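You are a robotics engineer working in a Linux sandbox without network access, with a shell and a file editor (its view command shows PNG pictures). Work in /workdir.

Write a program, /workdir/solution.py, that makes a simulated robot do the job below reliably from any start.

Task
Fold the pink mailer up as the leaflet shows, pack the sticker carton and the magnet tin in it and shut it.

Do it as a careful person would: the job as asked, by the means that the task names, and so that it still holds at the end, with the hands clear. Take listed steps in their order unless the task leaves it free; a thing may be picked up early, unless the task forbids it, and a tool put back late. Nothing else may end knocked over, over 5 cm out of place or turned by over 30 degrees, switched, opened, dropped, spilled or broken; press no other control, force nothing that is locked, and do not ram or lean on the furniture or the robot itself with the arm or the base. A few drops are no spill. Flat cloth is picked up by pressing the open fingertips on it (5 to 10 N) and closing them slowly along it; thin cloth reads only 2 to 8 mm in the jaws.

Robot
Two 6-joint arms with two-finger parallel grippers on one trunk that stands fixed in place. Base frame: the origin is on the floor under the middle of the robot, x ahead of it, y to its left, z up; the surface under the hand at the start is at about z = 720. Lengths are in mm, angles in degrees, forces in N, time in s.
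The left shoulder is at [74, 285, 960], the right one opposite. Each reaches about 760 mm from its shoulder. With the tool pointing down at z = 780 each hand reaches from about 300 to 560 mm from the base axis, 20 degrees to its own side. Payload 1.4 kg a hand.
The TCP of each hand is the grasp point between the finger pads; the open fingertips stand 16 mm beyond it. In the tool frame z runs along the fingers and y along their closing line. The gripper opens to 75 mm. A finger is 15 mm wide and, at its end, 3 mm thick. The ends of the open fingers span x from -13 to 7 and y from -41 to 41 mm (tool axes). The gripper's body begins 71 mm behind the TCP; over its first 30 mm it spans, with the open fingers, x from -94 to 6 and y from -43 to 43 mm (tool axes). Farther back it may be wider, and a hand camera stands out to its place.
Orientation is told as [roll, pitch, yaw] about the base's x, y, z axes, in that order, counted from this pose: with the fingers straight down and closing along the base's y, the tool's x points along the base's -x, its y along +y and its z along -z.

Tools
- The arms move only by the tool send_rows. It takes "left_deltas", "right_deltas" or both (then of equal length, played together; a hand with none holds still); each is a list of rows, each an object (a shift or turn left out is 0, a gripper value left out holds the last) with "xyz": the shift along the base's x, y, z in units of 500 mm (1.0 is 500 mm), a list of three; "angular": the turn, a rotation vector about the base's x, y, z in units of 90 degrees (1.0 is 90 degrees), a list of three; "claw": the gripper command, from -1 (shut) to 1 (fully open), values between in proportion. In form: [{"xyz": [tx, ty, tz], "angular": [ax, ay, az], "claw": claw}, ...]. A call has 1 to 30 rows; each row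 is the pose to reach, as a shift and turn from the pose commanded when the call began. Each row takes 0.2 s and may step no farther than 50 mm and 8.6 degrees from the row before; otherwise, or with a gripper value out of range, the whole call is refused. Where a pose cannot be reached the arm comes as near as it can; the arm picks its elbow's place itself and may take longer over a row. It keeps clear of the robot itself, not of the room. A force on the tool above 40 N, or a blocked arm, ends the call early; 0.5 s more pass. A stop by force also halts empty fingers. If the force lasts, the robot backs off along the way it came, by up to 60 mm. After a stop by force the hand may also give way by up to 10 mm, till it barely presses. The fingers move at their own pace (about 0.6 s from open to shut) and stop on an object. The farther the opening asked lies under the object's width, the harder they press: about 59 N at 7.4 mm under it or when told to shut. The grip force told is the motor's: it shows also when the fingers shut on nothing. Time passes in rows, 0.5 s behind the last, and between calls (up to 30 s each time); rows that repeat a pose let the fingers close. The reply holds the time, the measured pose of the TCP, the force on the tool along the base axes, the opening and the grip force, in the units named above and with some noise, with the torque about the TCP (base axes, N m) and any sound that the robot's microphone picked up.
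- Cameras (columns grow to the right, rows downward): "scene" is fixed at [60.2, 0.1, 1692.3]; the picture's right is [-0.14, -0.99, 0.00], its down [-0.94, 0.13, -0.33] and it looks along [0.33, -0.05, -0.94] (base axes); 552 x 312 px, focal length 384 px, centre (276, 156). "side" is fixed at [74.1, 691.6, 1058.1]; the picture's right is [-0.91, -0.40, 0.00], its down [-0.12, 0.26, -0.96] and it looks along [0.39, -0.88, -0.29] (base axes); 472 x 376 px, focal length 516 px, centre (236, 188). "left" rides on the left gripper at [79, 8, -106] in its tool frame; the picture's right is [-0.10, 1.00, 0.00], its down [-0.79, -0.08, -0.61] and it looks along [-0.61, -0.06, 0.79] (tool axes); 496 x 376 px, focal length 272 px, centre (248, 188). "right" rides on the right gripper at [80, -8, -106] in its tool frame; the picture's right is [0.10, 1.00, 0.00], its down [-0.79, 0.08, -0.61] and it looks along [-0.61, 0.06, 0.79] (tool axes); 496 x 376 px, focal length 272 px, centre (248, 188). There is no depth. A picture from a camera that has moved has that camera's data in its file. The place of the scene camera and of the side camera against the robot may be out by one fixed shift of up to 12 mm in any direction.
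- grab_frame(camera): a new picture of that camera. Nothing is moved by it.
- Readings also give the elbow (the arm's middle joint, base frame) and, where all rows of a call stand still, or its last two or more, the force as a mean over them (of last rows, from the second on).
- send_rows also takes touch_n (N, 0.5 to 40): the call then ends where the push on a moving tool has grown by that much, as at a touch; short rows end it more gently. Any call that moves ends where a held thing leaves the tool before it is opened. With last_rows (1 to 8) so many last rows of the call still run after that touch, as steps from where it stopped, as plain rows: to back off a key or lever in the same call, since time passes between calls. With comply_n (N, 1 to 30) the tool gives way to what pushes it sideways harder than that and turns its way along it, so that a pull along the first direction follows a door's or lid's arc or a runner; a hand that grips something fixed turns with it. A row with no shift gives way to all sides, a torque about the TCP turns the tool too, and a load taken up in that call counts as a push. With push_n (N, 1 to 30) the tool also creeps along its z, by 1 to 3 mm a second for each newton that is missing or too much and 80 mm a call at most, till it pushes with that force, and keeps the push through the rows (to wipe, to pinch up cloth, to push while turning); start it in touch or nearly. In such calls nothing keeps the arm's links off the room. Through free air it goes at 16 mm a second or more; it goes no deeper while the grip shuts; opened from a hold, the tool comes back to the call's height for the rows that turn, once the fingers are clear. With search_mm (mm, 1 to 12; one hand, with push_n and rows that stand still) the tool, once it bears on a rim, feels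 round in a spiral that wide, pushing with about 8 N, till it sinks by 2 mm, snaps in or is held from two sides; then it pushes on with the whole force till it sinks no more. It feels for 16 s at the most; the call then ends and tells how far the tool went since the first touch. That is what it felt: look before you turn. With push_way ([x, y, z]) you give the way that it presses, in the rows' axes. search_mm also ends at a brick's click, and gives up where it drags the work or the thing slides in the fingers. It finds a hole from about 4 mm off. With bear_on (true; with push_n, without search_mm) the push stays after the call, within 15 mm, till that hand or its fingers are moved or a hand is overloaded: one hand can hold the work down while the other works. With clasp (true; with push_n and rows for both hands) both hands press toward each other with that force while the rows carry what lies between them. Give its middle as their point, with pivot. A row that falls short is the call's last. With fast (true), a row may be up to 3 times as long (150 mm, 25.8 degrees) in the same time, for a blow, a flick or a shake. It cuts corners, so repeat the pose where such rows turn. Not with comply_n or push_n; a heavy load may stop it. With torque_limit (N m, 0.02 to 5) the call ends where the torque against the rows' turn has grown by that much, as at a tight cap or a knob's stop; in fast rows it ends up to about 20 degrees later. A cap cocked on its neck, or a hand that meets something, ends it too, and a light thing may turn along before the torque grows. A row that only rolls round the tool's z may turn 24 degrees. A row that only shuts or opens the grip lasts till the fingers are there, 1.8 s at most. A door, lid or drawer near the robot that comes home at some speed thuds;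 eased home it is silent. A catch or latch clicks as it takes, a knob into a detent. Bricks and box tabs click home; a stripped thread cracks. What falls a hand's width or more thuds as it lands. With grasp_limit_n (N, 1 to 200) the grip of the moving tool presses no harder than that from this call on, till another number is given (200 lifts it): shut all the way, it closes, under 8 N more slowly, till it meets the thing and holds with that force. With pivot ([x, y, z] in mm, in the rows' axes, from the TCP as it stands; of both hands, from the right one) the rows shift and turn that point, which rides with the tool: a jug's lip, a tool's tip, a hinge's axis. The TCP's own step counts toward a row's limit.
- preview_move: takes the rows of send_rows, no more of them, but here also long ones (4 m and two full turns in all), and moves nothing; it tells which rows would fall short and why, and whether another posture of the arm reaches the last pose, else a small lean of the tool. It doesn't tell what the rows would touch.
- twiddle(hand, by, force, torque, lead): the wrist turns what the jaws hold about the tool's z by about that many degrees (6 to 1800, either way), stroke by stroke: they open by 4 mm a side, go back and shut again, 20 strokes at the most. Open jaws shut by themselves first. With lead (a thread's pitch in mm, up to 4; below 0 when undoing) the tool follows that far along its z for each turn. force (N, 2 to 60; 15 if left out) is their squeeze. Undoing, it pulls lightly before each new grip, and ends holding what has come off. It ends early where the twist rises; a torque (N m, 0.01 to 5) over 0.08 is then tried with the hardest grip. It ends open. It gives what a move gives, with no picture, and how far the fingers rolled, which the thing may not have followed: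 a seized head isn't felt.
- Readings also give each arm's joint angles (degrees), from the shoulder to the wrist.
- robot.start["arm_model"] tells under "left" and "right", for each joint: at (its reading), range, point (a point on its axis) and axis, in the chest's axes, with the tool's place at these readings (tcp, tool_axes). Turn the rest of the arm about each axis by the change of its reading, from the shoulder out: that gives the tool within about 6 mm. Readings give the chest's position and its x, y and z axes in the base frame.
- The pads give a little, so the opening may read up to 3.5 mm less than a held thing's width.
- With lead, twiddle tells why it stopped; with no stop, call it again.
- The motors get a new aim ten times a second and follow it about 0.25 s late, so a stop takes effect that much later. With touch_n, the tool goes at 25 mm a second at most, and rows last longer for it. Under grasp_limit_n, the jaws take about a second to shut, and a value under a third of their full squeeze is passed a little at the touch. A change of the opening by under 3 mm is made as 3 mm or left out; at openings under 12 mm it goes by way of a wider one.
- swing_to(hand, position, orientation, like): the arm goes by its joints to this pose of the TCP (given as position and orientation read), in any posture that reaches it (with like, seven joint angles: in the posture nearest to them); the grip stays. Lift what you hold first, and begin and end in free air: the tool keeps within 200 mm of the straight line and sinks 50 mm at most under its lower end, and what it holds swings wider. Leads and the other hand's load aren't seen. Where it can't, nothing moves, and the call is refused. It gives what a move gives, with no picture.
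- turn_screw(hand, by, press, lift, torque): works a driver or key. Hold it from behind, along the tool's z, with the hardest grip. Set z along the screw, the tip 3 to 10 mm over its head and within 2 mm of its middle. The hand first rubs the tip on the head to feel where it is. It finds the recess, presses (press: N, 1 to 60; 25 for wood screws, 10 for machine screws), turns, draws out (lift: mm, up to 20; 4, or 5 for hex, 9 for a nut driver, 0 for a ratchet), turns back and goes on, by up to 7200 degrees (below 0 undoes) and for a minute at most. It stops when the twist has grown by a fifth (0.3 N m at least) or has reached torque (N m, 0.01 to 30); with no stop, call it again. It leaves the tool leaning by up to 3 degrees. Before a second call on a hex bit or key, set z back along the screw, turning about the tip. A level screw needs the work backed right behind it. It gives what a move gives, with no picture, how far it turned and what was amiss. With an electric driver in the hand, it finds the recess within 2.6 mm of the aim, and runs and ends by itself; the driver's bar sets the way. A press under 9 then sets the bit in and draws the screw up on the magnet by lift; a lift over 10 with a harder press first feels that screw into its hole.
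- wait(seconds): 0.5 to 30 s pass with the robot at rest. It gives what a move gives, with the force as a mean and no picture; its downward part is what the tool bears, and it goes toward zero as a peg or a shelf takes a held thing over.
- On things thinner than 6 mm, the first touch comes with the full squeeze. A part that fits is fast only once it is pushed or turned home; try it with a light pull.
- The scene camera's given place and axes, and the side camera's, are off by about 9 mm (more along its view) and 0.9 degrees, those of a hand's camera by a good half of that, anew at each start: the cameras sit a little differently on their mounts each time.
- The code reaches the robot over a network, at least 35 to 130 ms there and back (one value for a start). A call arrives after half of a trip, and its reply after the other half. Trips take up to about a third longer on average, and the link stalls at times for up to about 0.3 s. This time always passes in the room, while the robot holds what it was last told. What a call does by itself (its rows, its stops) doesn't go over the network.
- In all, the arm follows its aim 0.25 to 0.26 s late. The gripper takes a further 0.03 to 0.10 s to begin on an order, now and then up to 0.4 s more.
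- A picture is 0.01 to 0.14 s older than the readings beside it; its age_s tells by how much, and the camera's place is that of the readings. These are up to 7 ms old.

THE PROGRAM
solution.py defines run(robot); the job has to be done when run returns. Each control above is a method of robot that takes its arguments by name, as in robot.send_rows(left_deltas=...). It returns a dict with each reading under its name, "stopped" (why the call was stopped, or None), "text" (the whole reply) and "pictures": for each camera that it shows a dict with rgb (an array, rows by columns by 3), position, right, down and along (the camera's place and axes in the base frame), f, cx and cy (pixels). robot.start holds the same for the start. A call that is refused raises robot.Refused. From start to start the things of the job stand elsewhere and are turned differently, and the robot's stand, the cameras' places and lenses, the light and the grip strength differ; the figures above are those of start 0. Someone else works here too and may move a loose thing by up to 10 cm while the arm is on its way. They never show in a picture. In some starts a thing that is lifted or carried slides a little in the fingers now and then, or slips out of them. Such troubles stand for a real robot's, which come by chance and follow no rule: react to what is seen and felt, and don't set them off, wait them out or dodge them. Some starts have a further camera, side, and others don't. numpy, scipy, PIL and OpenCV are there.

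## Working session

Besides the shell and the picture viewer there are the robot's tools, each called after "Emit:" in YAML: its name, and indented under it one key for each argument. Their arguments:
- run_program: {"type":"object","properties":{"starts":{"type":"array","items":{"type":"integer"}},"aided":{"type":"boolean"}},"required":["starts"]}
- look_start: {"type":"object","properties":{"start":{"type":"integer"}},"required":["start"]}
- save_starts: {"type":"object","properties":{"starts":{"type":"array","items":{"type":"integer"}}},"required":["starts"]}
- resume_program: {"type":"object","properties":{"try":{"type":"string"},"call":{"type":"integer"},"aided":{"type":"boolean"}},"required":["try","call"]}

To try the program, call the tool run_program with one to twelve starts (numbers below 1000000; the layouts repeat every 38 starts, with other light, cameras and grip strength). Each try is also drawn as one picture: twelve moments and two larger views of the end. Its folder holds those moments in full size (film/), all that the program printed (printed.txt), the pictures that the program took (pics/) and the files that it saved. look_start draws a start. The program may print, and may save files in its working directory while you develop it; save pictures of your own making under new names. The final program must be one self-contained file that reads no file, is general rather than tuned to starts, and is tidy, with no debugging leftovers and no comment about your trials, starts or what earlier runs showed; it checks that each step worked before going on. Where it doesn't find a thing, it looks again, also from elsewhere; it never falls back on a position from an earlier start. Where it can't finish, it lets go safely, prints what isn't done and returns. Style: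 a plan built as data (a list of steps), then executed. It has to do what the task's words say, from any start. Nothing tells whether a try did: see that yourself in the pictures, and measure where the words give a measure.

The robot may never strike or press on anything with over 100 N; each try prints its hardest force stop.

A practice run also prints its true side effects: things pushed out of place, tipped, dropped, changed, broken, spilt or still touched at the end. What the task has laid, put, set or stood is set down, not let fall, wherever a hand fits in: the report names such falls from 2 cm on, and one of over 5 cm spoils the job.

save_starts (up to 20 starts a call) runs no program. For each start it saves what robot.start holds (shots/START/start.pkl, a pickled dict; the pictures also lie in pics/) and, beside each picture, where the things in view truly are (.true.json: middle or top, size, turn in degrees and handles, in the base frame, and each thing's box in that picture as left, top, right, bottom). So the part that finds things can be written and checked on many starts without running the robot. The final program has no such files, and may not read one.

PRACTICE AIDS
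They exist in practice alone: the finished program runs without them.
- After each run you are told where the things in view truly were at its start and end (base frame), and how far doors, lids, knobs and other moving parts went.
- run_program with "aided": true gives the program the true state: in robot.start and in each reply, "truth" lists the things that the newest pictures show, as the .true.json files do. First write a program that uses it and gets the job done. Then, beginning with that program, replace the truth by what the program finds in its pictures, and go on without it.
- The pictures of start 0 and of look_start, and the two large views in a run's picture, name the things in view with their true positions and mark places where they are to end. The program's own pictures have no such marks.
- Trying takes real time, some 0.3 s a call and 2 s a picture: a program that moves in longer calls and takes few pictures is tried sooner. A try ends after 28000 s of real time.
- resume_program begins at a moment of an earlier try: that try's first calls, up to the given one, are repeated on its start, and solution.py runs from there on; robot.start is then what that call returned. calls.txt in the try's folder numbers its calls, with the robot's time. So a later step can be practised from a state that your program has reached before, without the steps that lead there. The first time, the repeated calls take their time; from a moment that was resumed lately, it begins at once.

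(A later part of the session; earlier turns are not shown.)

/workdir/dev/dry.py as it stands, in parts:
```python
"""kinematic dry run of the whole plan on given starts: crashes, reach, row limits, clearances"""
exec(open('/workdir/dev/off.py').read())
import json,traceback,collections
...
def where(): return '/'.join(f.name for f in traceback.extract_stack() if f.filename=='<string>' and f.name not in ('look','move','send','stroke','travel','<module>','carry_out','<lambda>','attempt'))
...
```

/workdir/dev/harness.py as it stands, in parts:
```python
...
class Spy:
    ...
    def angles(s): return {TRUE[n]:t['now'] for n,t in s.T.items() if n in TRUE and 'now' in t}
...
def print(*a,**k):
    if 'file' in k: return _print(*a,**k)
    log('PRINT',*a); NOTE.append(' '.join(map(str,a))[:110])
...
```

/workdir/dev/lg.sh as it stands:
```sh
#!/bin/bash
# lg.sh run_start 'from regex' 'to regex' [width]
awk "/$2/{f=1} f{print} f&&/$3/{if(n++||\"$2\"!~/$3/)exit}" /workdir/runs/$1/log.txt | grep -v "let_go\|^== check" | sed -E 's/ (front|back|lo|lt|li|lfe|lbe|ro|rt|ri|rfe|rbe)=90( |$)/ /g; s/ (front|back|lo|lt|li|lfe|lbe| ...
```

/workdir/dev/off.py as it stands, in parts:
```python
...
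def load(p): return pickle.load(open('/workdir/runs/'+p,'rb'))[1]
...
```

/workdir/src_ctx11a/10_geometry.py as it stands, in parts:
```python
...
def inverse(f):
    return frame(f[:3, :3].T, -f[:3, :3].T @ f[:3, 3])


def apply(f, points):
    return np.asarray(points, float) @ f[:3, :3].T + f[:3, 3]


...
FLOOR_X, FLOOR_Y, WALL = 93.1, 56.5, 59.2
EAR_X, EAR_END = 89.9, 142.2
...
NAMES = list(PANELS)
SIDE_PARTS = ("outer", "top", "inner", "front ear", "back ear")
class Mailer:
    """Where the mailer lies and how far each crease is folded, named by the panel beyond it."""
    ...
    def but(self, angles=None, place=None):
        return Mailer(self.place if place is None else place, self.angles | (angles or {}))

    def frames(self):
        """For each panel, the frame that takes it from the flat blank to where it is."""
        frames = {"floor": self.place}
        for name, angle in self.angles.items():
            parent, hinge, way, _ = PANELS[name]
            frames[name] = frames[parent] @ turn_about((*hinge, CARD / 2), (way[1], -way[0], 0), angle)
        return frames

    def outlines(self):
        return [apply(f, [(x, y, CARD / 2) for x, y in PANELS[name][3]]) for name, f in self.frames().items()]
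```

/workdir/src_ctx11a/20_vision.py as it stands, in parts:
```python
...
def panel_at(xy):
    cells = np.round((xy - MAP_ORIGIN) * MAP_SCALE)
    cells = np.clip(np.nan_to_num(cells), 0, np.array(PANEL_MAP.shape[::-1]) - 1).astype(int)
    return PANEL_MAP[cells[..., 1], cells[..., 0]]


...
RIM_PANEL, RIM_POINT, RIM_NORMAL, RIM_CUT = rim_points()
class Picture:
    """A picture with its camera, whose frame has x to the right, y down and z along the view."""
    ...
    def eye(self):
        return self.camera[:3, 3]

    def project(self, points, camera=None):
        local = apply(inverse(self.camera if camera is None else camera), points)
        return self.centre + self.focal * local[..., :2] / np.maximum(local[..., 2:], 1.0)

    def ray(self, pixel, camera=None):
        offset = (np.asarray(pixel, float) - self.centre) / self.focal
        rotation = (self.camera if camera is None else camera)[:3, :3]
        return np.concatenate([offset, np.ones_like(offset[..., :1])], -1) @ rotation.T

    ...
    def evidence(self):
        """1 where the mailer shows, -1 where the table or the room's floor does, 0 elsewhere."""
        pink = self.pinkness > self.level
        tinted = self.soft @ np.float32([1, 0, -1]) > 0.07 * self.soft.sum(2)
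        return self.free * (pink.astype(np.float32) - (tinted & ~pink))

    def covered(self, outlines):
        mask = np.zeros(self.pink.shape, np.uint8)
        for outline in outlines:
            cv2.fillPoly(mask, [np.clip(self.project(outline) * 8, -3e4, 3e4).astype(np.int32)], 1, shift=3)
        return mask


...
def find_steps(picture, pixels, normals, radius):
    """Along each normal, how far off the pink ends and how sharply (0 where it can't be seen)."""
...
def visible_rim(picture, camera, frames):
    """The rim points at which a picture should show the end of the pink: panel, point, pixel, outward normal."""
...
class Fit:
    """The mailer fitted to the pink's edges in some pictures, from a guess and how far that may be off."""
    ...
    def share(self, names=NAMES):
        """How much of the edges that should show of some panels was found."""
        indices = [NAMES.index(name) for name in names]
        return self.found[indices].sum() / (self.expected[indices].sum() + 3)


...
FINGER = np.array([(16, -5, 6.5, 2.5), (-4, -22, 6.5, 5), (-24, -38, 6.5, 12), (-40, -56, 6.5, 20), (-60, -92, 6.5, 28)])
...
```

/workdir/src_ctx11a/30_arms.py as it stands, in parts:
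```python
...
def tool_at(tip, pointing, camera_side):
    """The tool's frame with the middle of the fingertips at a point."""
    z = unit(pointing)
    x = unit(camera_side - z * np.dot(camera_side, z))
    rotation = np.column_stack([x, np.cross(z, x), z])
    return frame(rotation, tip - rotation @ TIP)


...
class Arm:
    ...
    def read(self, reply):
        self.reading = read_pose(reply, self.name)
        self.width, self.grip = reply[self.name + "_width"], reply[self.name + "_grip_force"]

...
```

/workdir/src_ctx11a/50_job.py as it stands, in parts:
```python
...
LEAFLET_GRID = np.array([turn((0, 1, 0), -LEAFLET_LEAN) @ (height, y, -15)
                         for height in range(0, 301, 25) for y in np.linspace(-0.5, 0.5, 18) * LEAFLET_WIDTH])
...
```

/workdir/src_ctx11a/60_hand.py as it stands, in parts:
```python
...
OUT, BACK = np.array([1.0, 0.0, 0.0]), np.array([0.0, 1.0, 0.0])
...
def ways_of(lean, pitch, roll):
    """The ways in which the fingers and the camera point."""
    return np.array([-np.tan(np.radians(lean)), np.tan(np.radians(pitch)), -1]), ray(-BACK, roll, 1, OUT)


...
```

```bash
cd /workdir; dev/lg.sh 068_start31 '#### fold the right ears in try 1' 'STEP 5' 150 | grep -v "^[0-9]* \(go\|settle\|take_front\|grip\)" | tail -12; echo; dev/lg.sh 068_start36 '#### fold and lock the right side try 1' '#### fold and lock the right side try 2' 130 | grep -v "^[0-9]* \(go\|settle\|take_front\|grip\|withdraw\|reach\)" | head -40
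```

```text
229 reach l(-44,-14,14.6) w30 F(0,0,-1)
232 set_down l(-47,-19,-4.8) w30 F(0,-1,-22)
234 reach r(119,109,17.8) w0 F(-1,0,-1)
238 fold_ear r(56,40,15.1) w0 F(-1,2,-1) | rfe=-31 front=81 rbe=158
239 fold_ear r(140,48,14.0) w0 F(0,0,0) | rfe=-33 rbe=82
241 reach r(117,-115,14.4) w0 F(-1,1,-2)
243 fold_ear r(64,-53,7.7) w0 F(-5,0,-2) | rfe=44 front=93 x=420 y=18 yaw=-80
244 fold_ear r(140,-46,11.6) w0 F(1,0,1) | rfe=7
245 withdraw r(189,-58,58.9) w0 F(0,0,1)
246 withdraw l(-52,-34,60.5) w30 F(0,0,1)
[251] LOOK 0.86 n 1049 1s (424,15,-80) err(3,-3,-1) front=93 back=81 lid=-33 tuck=10 lfe=-42 lbe=-34 rfe=90[7] rbe=82
STEP 5 @212 fold the right ears in: ok x1 (424,15,-80) err(3,-3,-1) front=93 back=81 lid=-33 tuck=10 lfe=-42 lbe=-34 rfe=90[7] rbe=82 

#### fold and lock the right side try 1
265 hold_ear l(-91,27,11.9) w2.2 g60 F(-1,0,0) | y=-5
266 hold_ear l(-88,22,-1.1) w2.3 g60 F(-2,0,-19) | back=89 lbe=87 yaw=-92
[268] LOOK 0.83 n 349 0s (410,-5,-93) err(1,-1,-1) front=84 back=89 lid=-39 tuck=15 lfe=87 lbe=83 rfe=86 rbe=77
272 set_down r(229,-1,-2.2) w0 F(0,0,-4)
273 peel r(214,-1,-0.4) w0 F(-7,0,1)
274 peel r(211,-2,16.4) w0 F(-8,0,1) | ro=2 rt=7 ri=7
275 peel r(203,-2,33.3) w0 F(-7,0,0) | ro=0 rt=18 ri=17
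276 peel r(192,-2,45.0) w0 F(-6,0,-3) | ri=34
277 peel r(223,-2,47.0) w0 F(0,0,1) | rt=4 ri=12
[280] LOOK 0.85 n 372 0s (408,-5,-93) err(-1,-1,-1) front=84 back=89 lid=-38 tuck=14 lfe=87 lbe=83 rt=-4[4] ri=19[12] rfe=86 rbe=7
284 slip_under r(207,-1,0.2) w0 F(-2,0,-1)
285 crease_side r(179,-1,57.7) w0 F(-1,0,1) | ro=15 rt=18 ri=29
286 follow r(148,-1,91.1) w0 F(0,0,1) | ro=0 rt=10 ri=11
287 follow r(114,-2,102.9) w0 F(0,1,0)
288 crease_side r(195,-3,33.3) w0 F(0,0,0)
[292] LOOK 0.85 n 392 1s (408,-6,-93) err(-1,-2,-1) front=84 back=89 lid=-38 tuck=14 lfe=87 lbe=83 rt=3[10] ri=19[11] rfe=86 rbe=7
296 slip_under r(207,1,0.3) w0 F(-2,0,-1)
297 crease_side r(177,0,59.5) w0 F(-1,0,1) | ro=14 rt=25 ri=24
298 follow r(148,-1,91.1) w0 F(-1,0,0) | ro=0 rt=10 ri=12
299 follow r(112,-1,104.2) w0 F(0,0,0)
300 crease_side r(195,-3,34.9) w0 F(-1,1,0)
[304] LOOK 0.85 n 390 1s (408,-6,-93) err(-1,-1,0) front=84 back=89 lid=-39 tuck=15 lfe=87 lbe=83[87] rt=7 ri=16[12] rfe=86 rbe=78
308 slip_under r(206,-1,0.3) w0 F(-2,0,-1)
309 crease_side r(176,0,61.0) w0 F(-2,0,0) | ro=15 rt=26 ri=24
310 follow r(145,0,89.9) w0 F(-1,0,0) | rbe=78 ro=0 rt=11 ri=12
311 follow r(111,0,103.6) w0 F(-1,1,-1)
312 crease_side r(193,-2,32.1) w0 F(2,0,1)
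[316] LOOK 0.85 n 402 1s (408,-6,-93) err(-1,-1,0) front=84 back=89 lid=-39 tuck=14 lfe=87 lbe=83[87] rt=2[11] ri=22[12] rfe=86 rb
320 slip_under r(205,-2,0.6) w0 F(-1,1,-1)
321 crease_side r(175,0,60.9) w0 F(-1,0,1) | ro=15 rt=26 ri=24
322 follow r(145,-3,89.0) w0 F(0,0,1) | ro=1 rt=11 ri=12
323 follow r(112,0,102.4) w0 F(0,0,0)
324 crease_side r(194,-3,31.9) w0 F(1,0,1)
[328] LOOK 0.86 n 410 1s (407,-6,-93) err(-2,-1,0) front=84 back=89 lid=-39 tuck=14 lfe=87 lbe=83[87] rt=0[11] ri=24[12] rfe=86 rb
PRINT Trying to fold and lock the right side: the right side stays flat
[341] LOOK 0.86 n 859 1s (408,-9,-93) err(-1,-2,-1) front=84 back=88 lid=-39 tuck=13 lfe=88 lbe=83 rt=-0[11] ri=24[12] rfe=86 rbe=
#### fold and lock the right side try 2
```

```bash
cd /workdir; for s in 28 19 20 6 27 8 12 18 11; do echo -n "$s: "; grep -h "fold_ear \|crease_side\|^####.*side" runs/068_start$s/log.txt | sed -E 's/^ +[0-9]+ //' | awk '/^####/{printf " | "} /fold_ear/&&/e=1[3-9][0-9]/{match($0,/[lr][fb]e=1[3-9][0-9]/); printf "%s ", substr($0,RSTART,RLENGTH)} /crease_side/&&/F.*[lr]i=/&&/\(-?1[78]/{match($0,/\|.*/); printf "[%s] ", substr($0,RSTART+2)}'; echo; done | cut -c1-330; grep -h "^STEP 6" runs/068_start*/log.txt | sed -E 's/.*err\([^)]*\)//' | cut -c1-120
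```

```text
28: rbe=162 rfe=171 rbe=171 lbe=158 lfe=170  | [ro=23 rt=12 ri=21]  | [li=21 lt=13 lo=21] 
19: rbe=158 rfe=172 lbe=156 lfe=172  | [ro=22 ri=20 rt=16]  | [li=24 lt=13 lo=22] 
20: rbe=164 rfe=168 lbe=158 lfe=168  | [rt=13 ro=20 ri=22]  | [lt=12 lo=23 li=26] 
6: rbe=163 rfe=172 lbe=157 lfe=172  | [rt=13 ro=23 ri=21]  | [lo=21 lt=12 li=24] 
27: rbe=165 rfe=170 rfe=172 lbe=154 lfe=172  | [ro=23 rt=12 ri=24]  | [li=20 lt=14 lo=20] 
8: rbe=164 rfe=170 lbe=159 lfe=167  | [ri=23 rt=15 ro=19]  |  | [lt=11 lo=22 li=22] 
12: rbe=163 rfe=172 lbe=159 lfe=165  | [ro=21 ri=20 rt=14]  | [lo=23 lt=14 li=24] 
18: rfe=171 rbe=168 lbe=155 lfe=170  | [ri=20 rt=14 ro=22]  | [lo=24 lt=12 li=24] 
11: rbe=162 rfe=170 lbe=157 lfe=170  | [ro=21 rt=15 ri=21]  | [lo=23 lt=10 li=24] 
 front=94 back=73 lid=-39 tuck=13 lfe=76[7] lbe=89 rfe=90[6] rbe=84 
 front=84 back=74 lid=-38 tuck=14 lfe=86 lbe=81 rfe=89 rbe=84 
 front=80 back=70 lid=-36 tuck=13 lfe=84 lbe=82 rfe=88 rbe=84 
 front=83 back=67 lid=-33 tuck=15 lfe=86 lbe=81 rfe=86 rbe=86 
 front=83 back=73 lid=-36 tuck=12 lfe=87 lbe=81 rfe=89 rbe=82 
 front=82 back=74 lid=-38 tuck=15 lfe=84 lbe=83 rfe=85 rbe=83 
 front=81 back=70 lid=-35 tuck=12 lfe=88 lbe=80 rfe=91 rbe=85 
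 front=86 back=76 lid=-37 tuck=12 lfe=86 lbe=82 rfe=87 rbe=90 
 front=92[75] back=68 lid=-33 tuck=9 lfe=92 lbe=81 rfe=99[7] rbe=82 
 front=84 back=76 lid=-39 tuck=13 lfe=87 lbe=83 rfe=86 rbe=77 
 front=84 back=74 lid=-39 tuck=13 lfe=88 lbe=82 rfe=88 rbe=84 
 front=86 back=75 lid=-38 tuck=13 lfe=84 lbe=83 rfe=86 rbe=82 
```

```bash
cd /workdir; cat > /tmp/ear.py <<'EOF'
exec(open('/workdir/dev/off.py').read())
def finger_pts():
    P=[]
    for z in np.arange(16,-61,-2.):
        x0,x1,t=[np.interp(-z,-FINGER[:,0],FINGER[:,k]) for k in (1,2,3)]
        for x in np.linspace(x0,x1,max(2,int((x1-x0)/2))):
            for y in np.linspace(-t,t,5): P.append((x,y,z))
    return np.array(P)
FP=finger_pts()
def contact(pose,name,wallang,side='right'):
    P=apply(pose,FP)
    for e in np.arange(175,-80,-1.):
        M=Mailer(np.eye(4),{'front':wallang,'back':wallang,name:e}); f=M.frames()[name]; L=apply(inverse(f),P)
        k=(panel_at(L[:,:2])==NAMES.index(name)+1)&(abs(L[:,2]-1.3)<1.5)
        if k.any(): return e,L[k][:,0].mean()-EAR_X,abs(L[k][:,1]).mean()-FLOOR_Y+1.3
    return None
def key(wall,angle,atts,off=7.,radius=38.):
    away=BACK if wall=='back' else -BACK
    hinge=EAR_X*OUT+FLOOR_Y*away+ray(away,88,14)
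    att=[np.interp(angle,(0,90,160),c) for c in zip(*atts)]
    push=ray(OUT,angle+90,1,-away)
    return tool_at(hinge+ray(OUT,angle,radius,-away)-off*push,*ways_of(*att))
if __name__=='__main__':
  for wall,atts in (('front',((45,15,20),(45,10,-20),(45,10,-20))),('back',((50,0,0),(50,30,-25),(32,40,25)))):
    print(wall)
    for a in (-30,-15,0,16,32,48,64,80,96,112,128,144,160):
        c=contact(key(wall,a,atts),f'right {wall} ear',88); print('  ',a,None if c is None else np.round(c))
EOF
python3 /tmp/ear.py
```

```text
front
   -30 [ 1. 51. 42.]
   -15 [ 7. 52. 40.]
   0 [15. 51. 40.]
   16 [25. 52. 34.]
   32 [34. 51. 26.]
   48 [46. 46. 20.]
   64 [60. 44. 15.]
   80 [74. 40. 14.]
   96 [92. 33. 15.]
   112 [111.  34.  15.]
   128 [128.  36.  15.]
   144 [144.  37.  15.]
   160 [160.  37.  15.]
back
   -30 [-20.  51.  34.]
   -15 [-10.  51.  32.]
   0 [ 1. 49. 28.]
   16 [17. 38. 16.]
   32 [32. 40. 15.]
   48 [48. 40. 15.]
   64 [63. 41. 15.]
   80 [78. 42. 15.]
   96 [93. 43. 14.]
   112 [107.  44.  13.]
   128 [124.  35.  17.]
   144 [141.  36.  18.]
   160 [157.  37.  18.]
```

```bash
cd /workdir; ls runs/068_start8/ | grep look | tail -12 | tr '\n' ' '; dev/lg.sh 068_start8 '#### fold the right wing try 1' '#### fold the right wing try 3' 150 | grep "LOOK\|wing" | head -24; cat > dev/looks.py <<'EOF'
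exec(open('/workdir/dev/off.py').read())
def load_look(path):
    d=pickle.load(open(path,'rb')); P=[]
    for n,png,cam,f,c,level,slack,free in d['pics']:
        rgb=cv2.imdecode(png,1)
        p=Picture(dict(rgb=rgb,right=cam[:3,0],down=cam[:3,1],along=cam[:3,2],position=cam[:3,3],f=f,cx=c[0]+.5,cy=c[1]+.5),level)
        p.slack=slack; p.free=np.unpackbits(free)[:p.pink.size].reshape(p.pink.shape).astype(np.float32); p.name=n; P.append(p)
    d['P']=P; return d
def draw(P,M,out,scale=2,cams=None,names=None):
    tiles=[]
    for i,p in enumerate(P):
        cam=p.camera if cams is None else cams[i]
        pts=np.vstack([p.project(o,cam) for o in M.outlines()]); c=(pts.min(0)+pts.max(0))/2; h=min(np.ptp(pts,axis=0).max()/2+8,190)
        s=250*scale/2/h; A=np.float32([[s,0,s*(h-c[0])],[0,s,s*(h-c[1])]])
        im=cv2.warpAffine(p.rgb.astype(np.uint8),A,(250*scale,250*scale),flags=cv2.INTER_CUBIC)
        for n,o in zip(NAMES,M.outlines()):
            if names and n in names: cv2.polylines(im,[((p.project(o,cam)@A[:,:2].T+A[:,2])*8).astype(np.int32)],True,(0,255,0),1,cv2.LINE_AA,3)
        tiles.append(im)
    im=np.hstack(tiles)
    if out: cv2.imwrite(out,im[...,::-1])
    return im
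EOF
cat > /tmp/v.py <<'EOF'
exec(open('/workdir/dev/looks.py').read())
import glob
rows=[]
for f,n in (('runs/068_start0/look_0229.pkl',['right front ear']),(sorted(glob.glob('runs/068_start8/look_*.pkl'))[-1],['right wing'])):
    d=load_look(f); rows.append(draw(d['P'],d['got'],None,2,names=n))
cv2.imwrite('/tmp/v.png',np.vstack(rows)[...,::-1])
EOF
python3 /tmp/v.py
```

```text
look_0583.pkl look_0598.pkl look_0617.pkl look_0630.pkl look_0644.pkl look_0666.pkl look_0679.pkl look_0696.pkl look_0716.pkl look_0729.pkl look_0745.pkl look_0766.pkl #### fold the right wing try 1
[583] LOOK 0.74 n 208 0s (405,0,-105) err(1,3,-1) front=91 lid=-30 tuck=64 lw=93 
588 bend_wing r(104,76,118.7) w2.2 g54 F(-2,1,-1) | rw=28
589 bend_wing r(96,65,124.0) w2.2 g54 F(-3,4,-4) | lid=-27 rw=57
590 bend_wing r(84,60,125.8) w2.2 g54 F(0,2,-1) | lid=-24 rw=87
591 bend_wing r(70,63,125.6) w2.2 g54 F(1,1,1) | rw=118 tuck=59
592 bend_wing r(93,68,125.3) w2.2 g54 F(-1,2,-2) | lid=-26 rw=62 x=405
[598] LOOK 0.70 n 190 1s (404,0,-104) err(-1,2,-1) front=92 back=91 lid=-33 tuck=63 lw=93 rw=58
601 flatten_wing r(90,68,103.8) w52 F(-2,0,0) | lid=-32 rw=80
602 flatten_wing r(75,69,106.8) w52 F(-3,1,0) | rw=100
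603 flatten_wing r(61,72,107.2) w46 F(-3,1,-1) | lid=-35 rw=120
604 flatten_wing r(50,71,106.9) w36 F(-4,1,-1) | rw=134
605 flatten_wing r(39,74,107.4) w26 F(-3,0,-2) | lid=-33 rw=151
607 flatten_wing r(49,57,107.9) w75 F(0,1,-1) | lid=-34 rw=91
608 flatten_wing r(120,55,106.7) w75 F(0,1,0)
[617] LOOK 0.71 n 556 1s (405,1,-104) err(0,3,0) front=91 lid=-33 tuck=62 lw=92 rw=13[91]
#### fold the right wing try 2
[630] LOOK 0.72 n 220 0s (404,0,-104) err(0,3,0) front=92 back=91 lid=-35 tuck=62 lw=93 rw=3[91]
634 bend_wing r(103,79,118.7) w0 F(-1,1,-2)
635 bend_wing r(95,71,120.6) w0 F(1,0,0)
636 bend_wing r(83,70,126.8) w0 F(1,0,1) | rw=96
637 bend_wing r(74,71,126.4) w0 F(0,-1,1) | rw=120
638 bend_wing r(93,71,121.9) w0 F(1,0,1) | lid=-36 rw=91
[644] LOOK 0.72 n 202 0s (404,-1,-104) err(0,2,0) front=92 back=88 lid=-29[-35] tuck=59 lw=94 rw=58[91]
```

View /tmp/v.png

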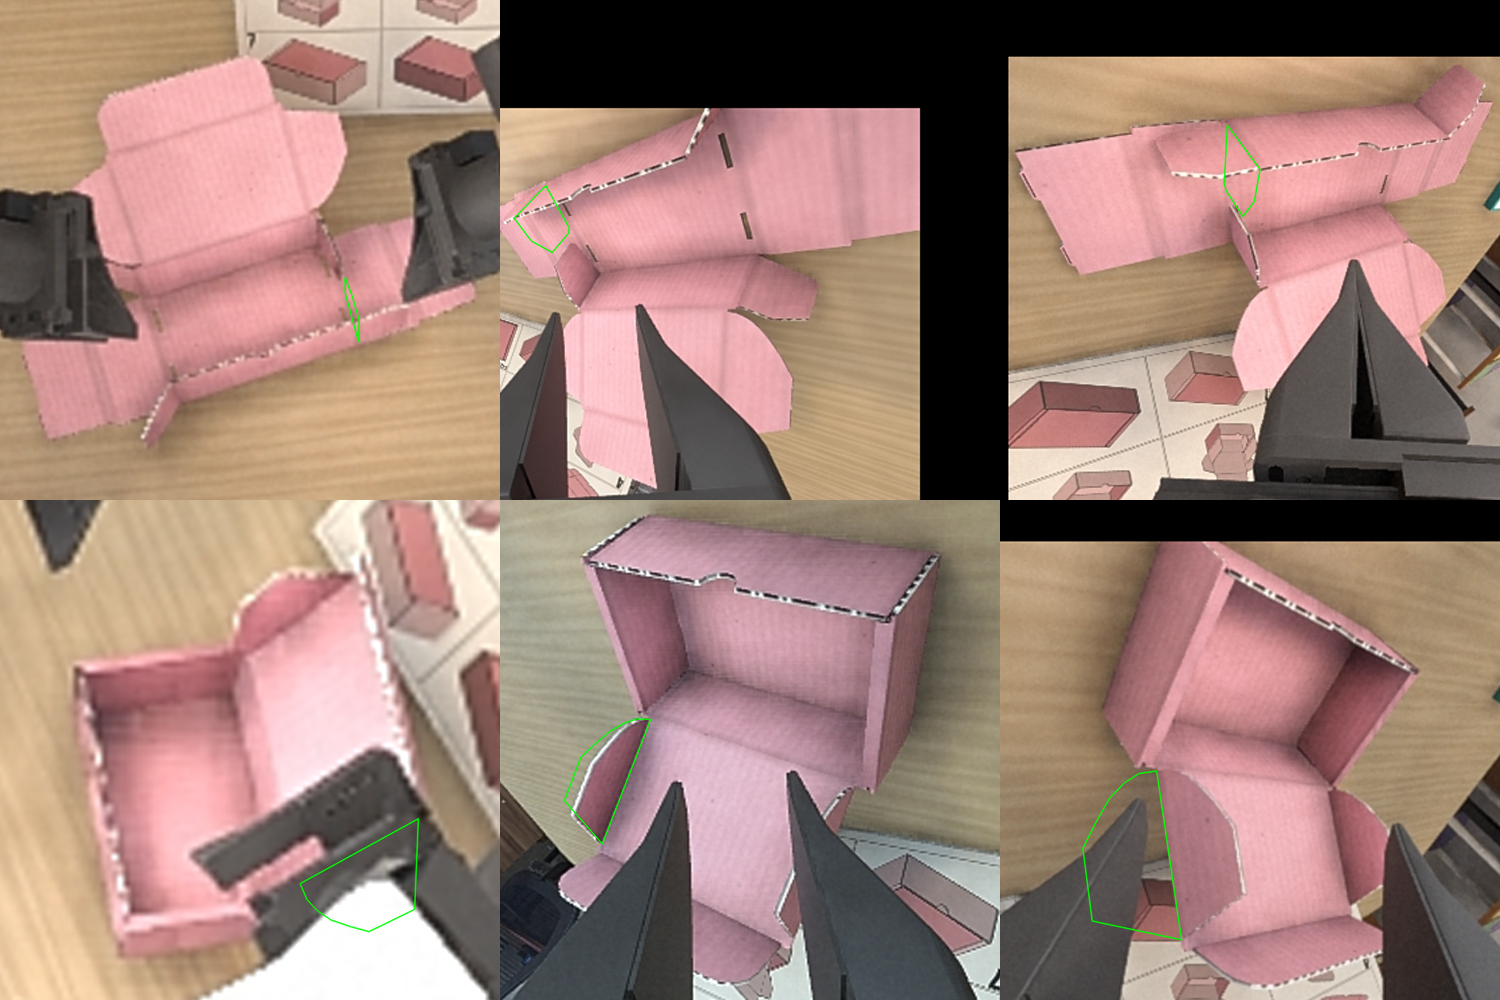

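```bash
cd /workdir; cat > /tmp/base.py <<'EOF'
import glob,collections,time
exec(open('/workdir/dev/looks.py').read())
fs=sorted(glob.glob('runs/06[78]_*/look_*.pkl')); print(len(fs))
S=collections.defaultdict(list)
for f in fs:
    d=pickle.load(open(f,'rb'))
    if not d['ranges']: continue
    fixed={f"{s} {p}" for s in d['locked'] for p in SIDE_PARTS}
    for g in d['ranges']:
        for names in g:
            for n in names.split(', '):
                if n in d['true'] and n not in fixed: S[n.replace('left ','').replace('right ','')].append((abs(d['got'].angles[n]-d['true'][n]),f))
for n,v in S.items():
    e=np.array([a for a,_ in v]); print(n,len(e),'p50 %.1f p90 %.1f >8: %d >20: %d'%(np.median(e),np.percentile(e,90),(e>8).sum(),(e>20).sum()))
d=load_look('runs/068_start0/look_0229.pkl'); M=d['got']; fr=np.array(list(M.frames().values())); p=d['P'][2]
t=time.time()
for _ in range(20): r=visible_rim(p,p.camera,fr)
print((time.time()-t)/20,len(r[0]),len(RIM_PANEL)); t=time.time()
for _ in range(20): find_steps(p,r[2],r[3],4)
print((time.time()-t)/20); t=time.time()
for _ in range(20): M.frames()
print((time.time()-t)/20); t=time.time()
for _ in range(20): p.covered(M.outlines())
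print((time.time()-t)/20)
EOF
python3 /tmp/base.py; cat src/25_things.py src/40_calibrate.py
```

```text
738
front 40 p50 0.5 p90 0.8 >8: 0 >20: 0
front ear 88 p50 0.7 p90 3.5 >8: 6 >20: 6
tuck 54 p50 1.5 p90 11.2 >8: 7 >20: 3
back 251 p50 0.3 p90 1.1 >8: 0 >20: 0
lid 269 p50 0.6 p90 3.0 >8: 9 >20: 3
back ear 88 p50 0.4 p90 2.2 >8: 6 >20: 3
top 174 p50 9.0 p90 24.9 >8: 106 >20: 29
inner 174 p50 9.2 p90 21.1 >8: 106 >20: 22
outer 136 p50 0.4 p90 1.9 >8: 1 >20: 0
wing 66 p50 0.9 p90 18.4 >8: 7 >20: 7
0.004330480098724365 473 1463
0.000743699073791504
0.00022047758102416992
0.0006082653999328613

# ---------------------------------------------------------------- the other things

THING_HEIGHT = 17.0
THING_WIDTH = {"carton": 48.0, "tin": 54.0}
LEAFLET_WIDTH, LEAFLET_LEAN = 420.0, 62.0


def thing_layers(picture, name, free):
    """Three images: where a thing's own colour shows, how light it is, and where neither wood nor pink shows."""
    red, green, blue = np.log(np.moveaxis(picture.rgb, 2, 0) + 15)
    greener, bluer = (tint - np.median(tint[free]) for tint in (green - red, blue - red))
    foreign = np.clip(np.maximum(greener, bluer - 0.25) / 0.1, 0, 1)
    if name == "carton":
        layers = np.clip((greener - 0.22) / 0.25, 0, 1), red, foreign
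    else:
        layers = np.clip((blue - green - 0.2) / 0.2, 0, 1), blue + np.clip(blue - green, 0, 1), foreign
    return [np.where(free, layer, np.median(layer[free])) for layer in layers]


def thing_patterns(name, yaw, cell):
    """What those images are weighted with, round the middle of the thing's top."""
    def zone(least, most):
        inside = np.clip(0.5 + np.minimum(out - least, most - out) / cell, 0, 1)
        return (inside / inside.sum()).astype(np.float32)

    x, y = np.meshgrid(*[np.arange(-int(52 / cell), int(52 / cell) + 1) * cell] * 2)
    if name == "carton":
        along, across = np.abs(np.tensordot(turn(UP, -yaw)[:2, :2], [x, y], 1))
        out = np.maximum(along - 37.5, across - 24)
        return zone(-5.5, 0) - zone(-30, -7), 0.5 * (zone(-10, -5.5) - zone(-5.5, -1.5)), zone(-30, 0)
    out = np.hypot(x, y) - 27
    return 3 * (zone(-30, -6) - zone(-4, 8)), zone(-5, 0) - zone(0, 5), zone(-30, -1)


def spot_thing(picture, name, middle, reach, level=TABLE_Z):
    """The place of a thing that lies on a level within a reach of a point, and how well it matches, up to about 1."""
    pixels = np.stack(np.meshgrid(*map(np.arange, picture.free.shape[::-1])), -1)
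    free = (picture.free > 0) & (picture.on_level(pixels, level)[..., 0] > 170)
    if not free.any():
        return None, 0.0
    layers, yaw = thing_layers(picture, name, free), 90.0
    for cell, spare, turns in ((3.0, int(reach / 3), np.arange(-90, 90, 10)), (1.0, 7, np.arange(-8, 9, 1))):
        maps = [from_above(picture, layer, middle, int(52 / cell) + spare, cell, level + THING_HEIGHT) for layer in layers]
        matches = []
        for angle in yaw + turns if name == "carton" else [0.0]:
            colour, edge, filled = (cv2.matchTemplate(image, pattern, cv2.TM_CCORR)
                                    for image, pattern in zip(maps, thing_patterns(name, angle, cell)))
            _, score, _, corner = cv2.minMaxLoc(np.minimum(colour, 0.3) + np.minimum(edge, 4 * colour) + 1.5 * (filled - 1))
            matches.append((score, angle, middle[:2] + (np.array(corner) - spare) * cell))
        score, yaw, middle = max(matches, key=lambda match: match[0])
    return frame(turn(UP, yaw), (*middle, level)), score


def find_leaflet(picture, mailer):
    """The middle of the leaflet's foot, with x pointing away from the robot: the longest step from wood to paper."""
    free = picture.free * (1 - cv2.dilate(picture.covered(mailer.outlines()), np.ones((7, 7))))
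    blue = np.log(picture.soft[..., 2] + 10)
    grid = np.stack(np.meshgrid(np.arange(-180, 220, 3.0), np.arange(-600, 601, 6.0), [0.0]), -1)[:, :, 0]
    best = (-np.inf, None)
    for yaw in np.arange(-36, 37, 1.5):
        pixels = picture.project(apply(on_table(670, 0, yaw), grid))
        shade, seen = sample(blue, pixels), sample(free, pixels) > 0.99
        step = (np.clip(shade[:, 4:] - shade[:, :-4], -0.3, 0.3) - 0.08) * seen[:, 4:] * seen[:, :-4]
        _, score, _, (column, row) = cv2.minMaxLoc(cv2.blur(step, (3, int(LEAFLET_WIDTH / 6))))
        if score > best[0]:
            best = (score, on_table(670, 0, yaw) @ frame(position=grid[row, column + 2]))
    return best[1] if best[0] > 0.04 else None

# ---------------------------------------------------------------- calibration

BLANK_MIDDLE = np.array([0.0, 60.0, CARD])
PARKED = {"left": tool_at(np.array([290.0, 380.0, 930.0]), -UP, (-1, 0, 0)),
          "right": tool_at(np.array([290.0, -380.0, 930.0]), -UP, (-1, 0, 0))}


def viewpoints(arm, target):
    """Poses of different lean and roll from which the hand's camera looks at a point."""
    heading = np.degrees(np.arctan2(target[1] - 300 * arm.side, target[0] - 60))
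    poses = []
    for lean, sway, roll in ((10, 0, 0), (5, 20, 55), (25, 20, -10), (25, -20, 10), (5, -20, -55)):
        for stretch, extra in itertools.product((1, 3), range(0, 51, 5)):
            rotation = spin(2, heading) @ spin(1, -lean - extra) @ spin(0, sway) @ TOOL_DOWN @ spin(2, roll)
            camera = target - rotation @ unit([-0.33, 0, 0.94]) * (270 + stretch * extra)
            pose = frame(rotation, camera - rotation @ arm.mount[:3, 3])
            if arm.margin(pose) > 10 and pose[0, 3] > 240 and beam_gap(arm.balls(pose)) > 15:
                poses.append(pose)
                break
    return poses


def fit_arms(rig, views, tips, place):
    """Fits joint offsets, camera mounts and the blank's place to outline and fingertip sightings."""
    mounts = {name: arm.mount for name, arm in rig.arms.items()}
    spread = np.array([0.35, 0.35, 0.4, 2.5, 2.5, 2.5, 0.35, 0.35, 0.35, 4, 4, 4, 4, 4, 2.5])
    marks = FINGERTIP_MARK * [[1, -1, 1], [1, 1, 1]]

    def adopt(x):
        for k, (name, arm) in enumerate(rig.arms.items()):
            part = x[15 * k:15 * k + 15] * spread
            arm.offsets, arm.mount, arm.shift = part[:6], mounts[name] @ twist(part[6:12]), np.zeros(3)
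            usual = shifted(PARKED[name], (30, -180 * arm.side, 0))
            arm.shift = part[12:] - (arm.as_true(usual) - usual)[:3, 3]
        return place @ twist([0, 0, x[30], x[31], x[32], 0])

    def misfit(x):
        blank = adopt(x)
        errors = [x[:30]]
        for name, reading, picture, points, pixels in views:
            camera = rig.arms[name].as_true(reading) @ rig.arms[name].mount
            errors.append((picture.project(apply(blank, points), camera) - pixels).ravel() / 1.5)
        for name, (picture, pixels) in tips.items():
            errors.append((picture.project(marks, rig.arms[name].mount) - pixels).ravel() / 0.5)
        return np.concatenate(errors)

    return adopt(least_squares(misfit, least_squares(misfit, np.zeros(33)).x, loss="soft_l1").x)


def find_blank(picture):
    fit = Fit([picture], search_mailer(picture, Mailer(on_table(400, -50, 0)), 360, np.arange(0, 360, 5), 6), radii=(5, 3, 2))
    if fit.share() < 0.5 or fit.found.sum() < 120:
        raise Trouble("the blank is not to be seen")
    return fit.mailer


def sight_blank(picture, guess):
    """The camera's place from which the flat blank looks as in a picture, or None; it may be some degrees off."""
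    picture.slack = (4.0, 20.0)
    rough = search_mailer(picture, guess, 70, np.arange(-9, 10, 3))
    fits = []
    for start, radii in ((rough, (16, 12, 8, 5, 3, 2)), (rough, (28, 20, 12, 8, 5, 3, 2)), (guess, (28, 20, 12, 8, 5, 3, 2))):
        fits.append(Fit([picture], start, (8.0, 3.0), radii=radii))
        if fits[-1].share() > 0.6:
            break
    fit = max(fits, key=Fit.share)
    return fit if fit.share() > 0.5 and fit.found.sum() > 75 else None


def pink_level(fit):
    """The pinkness halfway between the fitted blank and what lies round it."""
    picture = fit.pictures[0]
    picture.camera = fit.cameras[0]
    inside = picture.covered(fit.mailer.outlines())
    around = cv2.dilate(inside, np.ones((25, 25))) - inside
    return np.mean([np.median(picture.pinkness[mask * picture.free > 0]) for mask in (inside, around)])


def calibrate(rig, guess):
    """Looks at the flat blank from several sides with each hand, and so learns the arms and the cameras."""
    views, tips = [], {}
    for name, arm in rig.arms.items():
        sightings = []
        for pose in viewpoints(arm, apply(guess.place, BLANK_MIDDLE)):
            rig.travel(name, [pose], FULL_WIDTH)
            picture = rig.look(name)
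            hide_gripper(picture, arm.pose, arm.width, 18)
            sightings.append(find_fingertips(picture, arm.pose))
            fit = sight_blank(picture, guess)
            if fit is not None:
                points = fit.marks[0][1][np.linspace(0, len(fit.marks[0][1]) - 1, 12).astype(int)]
                views.append((name, arm.reading, picture, points,
                              picture.project(apply(fit.mailer.place, points), fit.cameras[0])))
                rig.levels[name] = pink_level(fit)
        sightings = [pixels for pixels in sightings if pixels is not None]
        if sum(view[0] == name for view in views) < 3 or not sightings:
            raise Trouble(f"the {name} camera does not make out the blank")
        tips[name] = (picture, np.median(sightings, 0))
        rig.travel(name, [PARKED[name]], FULL_WIDTH)
    picture = rig.look("scene")
    seen = find_blank(picture)
    if np.any(np.array(apart(seen.place, guess.place)) > (5, 1.5)):
        raise Trouble("the blank was moved")
    place = fit_arms(rig, views, tips, guess.place)
    picture.slack, told = (0.9, 10.0), picture.camera
    picture.camera = place @ inverse(seen.place) @ told
    fit = Fit([picture], Mailer(place), (0.1, 0.03), radii=(5, 3, 2))
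    rig.scene_fix = fit.cameras[0] @ inverse(told) @ rig.scene_fix
    rig.levels["scene"] = pink_level(fit)
    return Mailer(place)
```

```bash
cd /workdir; cat > dev/trk1.py <<'EOF'
# caches stage-1 fits for saved looks
import glob,os,multiprocessing as mp
exec(open('/workdir/dev/looks.py').read())
os.makedirs('/tmp/trk',exist_ok=True)
def leaflet_of(f):
    for c in sorted(glob.glob(os.path.dirname(f)+'/ck_*.pkl'))[1:]:
        return pickle.load(open(c,'rb'))[4].leaflet
def one(f):
    d=load_look(f)
    if not d['ranges']: return None
    if '067_start20' in f and int(f[-8:-4])>750 or '067_start19' in f and int(f[-8:-4])>730: return None
    fixed={f"{s} {p}" for s in d['locked'] for p in SIDE_PARTS}
    ranges=[g for g in d['ranges'] if fixed.isdisjoint(g)]
    loose={n:4.0 for n,a in d['got'].angles.items() if a and n not in fixed}
    fit=Fit(d['P'],d['got'],loose=loose)
    return dict(f=f,ranges=ranges,fixed=fixed,cams=fit.cameras,M=fit.mailer,leaflet=leaflet_of(f),share=fit.share())
if __name__=='__main__':
    fs=sorted(glob.glob('runs/06[7-9]_*/look_*.pkl')+glob.glob('runs/0[7-9]*/look_*.pkl'))
    with mp.Pool(2) as p: R=[r for r in p.map(one,fs,8) if r]
    pickle.dump(R,open('/tmp/trk/stage1.pkl','wb')); print(len(R),np.percentile([r['share'] for r in R],[0,1,5,50]).round(2).tolist())
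EOF
export OMP_NUM_THREADS=1 OPENBLAS_NUM_THREADS=1; time python3 dev/trk1.py
```

```text
477 [0.6, 0.67, 0.69, 0.8]
real	1m30.071s
user	2m55.825s
sys	0m1.428s
```

```bash
cd /workdir; cat > dev/trk2.py <<'EOF'
import glob,os,collections,multiprocessing as mp
exec(open('/workdir/dev/looks.py').read())
R=pickle.load(open('/tmp/trk/stage1.pkl','rb'))
def fine(n):
    k=n.replace('left ','').replace('right ','')
    return {'front ear':range(-60,151,7),'back ear':range(-60,151,7),'wing':range(0,121,6),'tuck':range(0,121,6)}.get(k)
def one(r):
    todo=[n for g in r['ranges'] for names in g for n in names.split(', ') if fine(n)]
    if not todo: return []
    d=load_look(r['f']); P=d['P']; M=r['M']; out=[]
    ev=[];thr=[]
    for p,c in zip(P,r['cams']):
        p.camera=c
        pink=p.pinkness>p.level
        lf=p.covered([apply(r['leaflet'],LEAFLET_GRID[[0,17,-1,-18]]+(0,0,15))])>0
        ev.append((p.evidence(),p.free*np.where(pink,1.*~lf,-1).astype(np.float32)))
        _,_,px,nm=visible_rim(p,c,np.array(list(M.frames().values()))); _,s=find_steps(p,px,nm,3)
        thr.append(max(6,.25*np.percentile(np.append(s,0),95)))
    for n in todo:
        if n not in d['true']: continue
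        rows=[]
        for a in fine(n):
            H=M.but({n:a}); fr=np.array(list(H.frames().values())); ol=H.outlines(); row=[]
            for p,e,t in zip(P,ev,thr):
                _,_,px,nm=visible_rim(p,p.camera,fr); o,s=find_steps(p,px,nm,3); cv=p.covered(ol)
                k=(np.linalg.norm(p.eye-M.place[:3,3])/p.focal)**2
                row.append((len(s),(s>t).sum(),((s>t)*np.exp(-o**2/8)).sum(),(e[0]*cv).sum(),(e[1]*cv).sum(),k))
            rows.append(row)
        out.append(dict(f=r['f'],n=n,true=d['true'][n],got=d['got'].angles[n],prior=d['prior'].angles[n],A=np.array(fine(n)),S=np.array(rows)))
    return out
if __name__=='__main__':
    with mp.Pool(2) as p: O=sum(p.map(one,R,4),[])
    pickle.dump(O,open('/tmp/trk/scan.pkl','wb')); print(len(O))
EOF
export OMP_NUM_THREADS=1 OPENBLAS_NUM_THREADS=1; time python3 dev/trk2.py
cat > /tmp/ev.py <<'EOF'
import pickle,numpy as np,itertools
O=pickle.load(open('/tmp/trk/scan.pkl','rb'))
def pick(o,miss,col,ws,scol,wc):
    S=o['S']; sc=((1+miss)*S[...,col]-miss*S[...,0]+ws*S[...,scol]).sum(1)-wc*abs(o['A']-o['prior'])
    return o['A'][sc.argmax()],sc
print('old',sum(abs(o['got']-o['true'])>10 for o in O),len(O))
res=[]
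for a in itertools.product((0.3,0.6,1),(1,2),(0,.01,.03,.1),(3,4),(0,.05,.15)):
    e=np.array([abs(pick(o,*a)[0]-o['true']) for o in O]); res.append(((e>10).sum(),(e>20).sum(),a))
for r in sorted(res)[:14]: print(r)
a=sorted(res)[0][2]
for o in O:
    g,sc=pick(o,*a)
    if abs(g-o['true'])>10: print(o['f'][5:],o['n'],'true',o['true'],'prior %.0f'%o['prior'],'new',g,'margin %.0f'%(sc.max()-sc[abs(o['A']-o['true'])<7].max(initial=-999)))
EOF
python3 /tmp/ev.py
```

```text
291
old 21 291
(np.int64(8), np.int64(5), (1, 2, 0.1, 3, 0.15))
(np.int64(8), np.int64(6), (1, 2, 0.03, 3, 0.15))
(np.int64(10), np.int64(5), (0.6, 2, 0.03, 3, 0.15))
(np.int64(10), np.int64(8), (1, 2, 0.03, 3, 0.05))
(np.int64(11), np.int64(6), (0.6, 2, 0.1, 3, 0.15))
(np.int64(11), np.int64(8), (1, 2, 0.1, 4, 0.15))
(np.int64(11), np.int64(9), (0.6, 2, 0.03, 3, 0.05))
(np.int64(11), np.int64(10), (1, 2, 0.03, 3, 0))
(np.int64(12), np.int64(7), (0.3, 2, 0.1, 3, 0.15))
(np.int64(12), np.int64(9), (1, 1, 0.03, 3, 0.15))
(np.int64(12), np.int64(9), (1, 1, 0.1, 3, 0.15))
(np.int64(12), np.int64(10), (1, 2, 0.01, 3, 0.15))
(np.int64(12), np.int64(10), (1, 2, 0.03, 4, 0.15))
(np.int64(13), np.int64(8), (0.6, 2, 0.03, 4, 0.15))
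067_start14/look_0784.pkl tuck true 88.1 prior 90 new 102 margin 60
067_start5/look_0687.pkl tuck true 88.3 prior 90 new 120 margin 29
068_start12/look_0726.pkl tuck true 88.0 prior 90 new 120 margin 1
068_start19/look_0575.pkl right wing true 59.2 prior 58 new 78 margin 3
068_start19/look_0717.pkl tuck true 88.4 prior 90 new 120 margin 52
068_start20/look_0820.pkl tuck true 88.4 prior 90 new 102 margin 7
068_start6/look_0702.pkl tuck true 88.0 prior 90 new 120 margin 1
068_start8/look_0745.pkl right wing true 98.1 prior 58 new 54 margin 4
real	1m14.900s
user	2m27.281s
sys	0m0.359s
```

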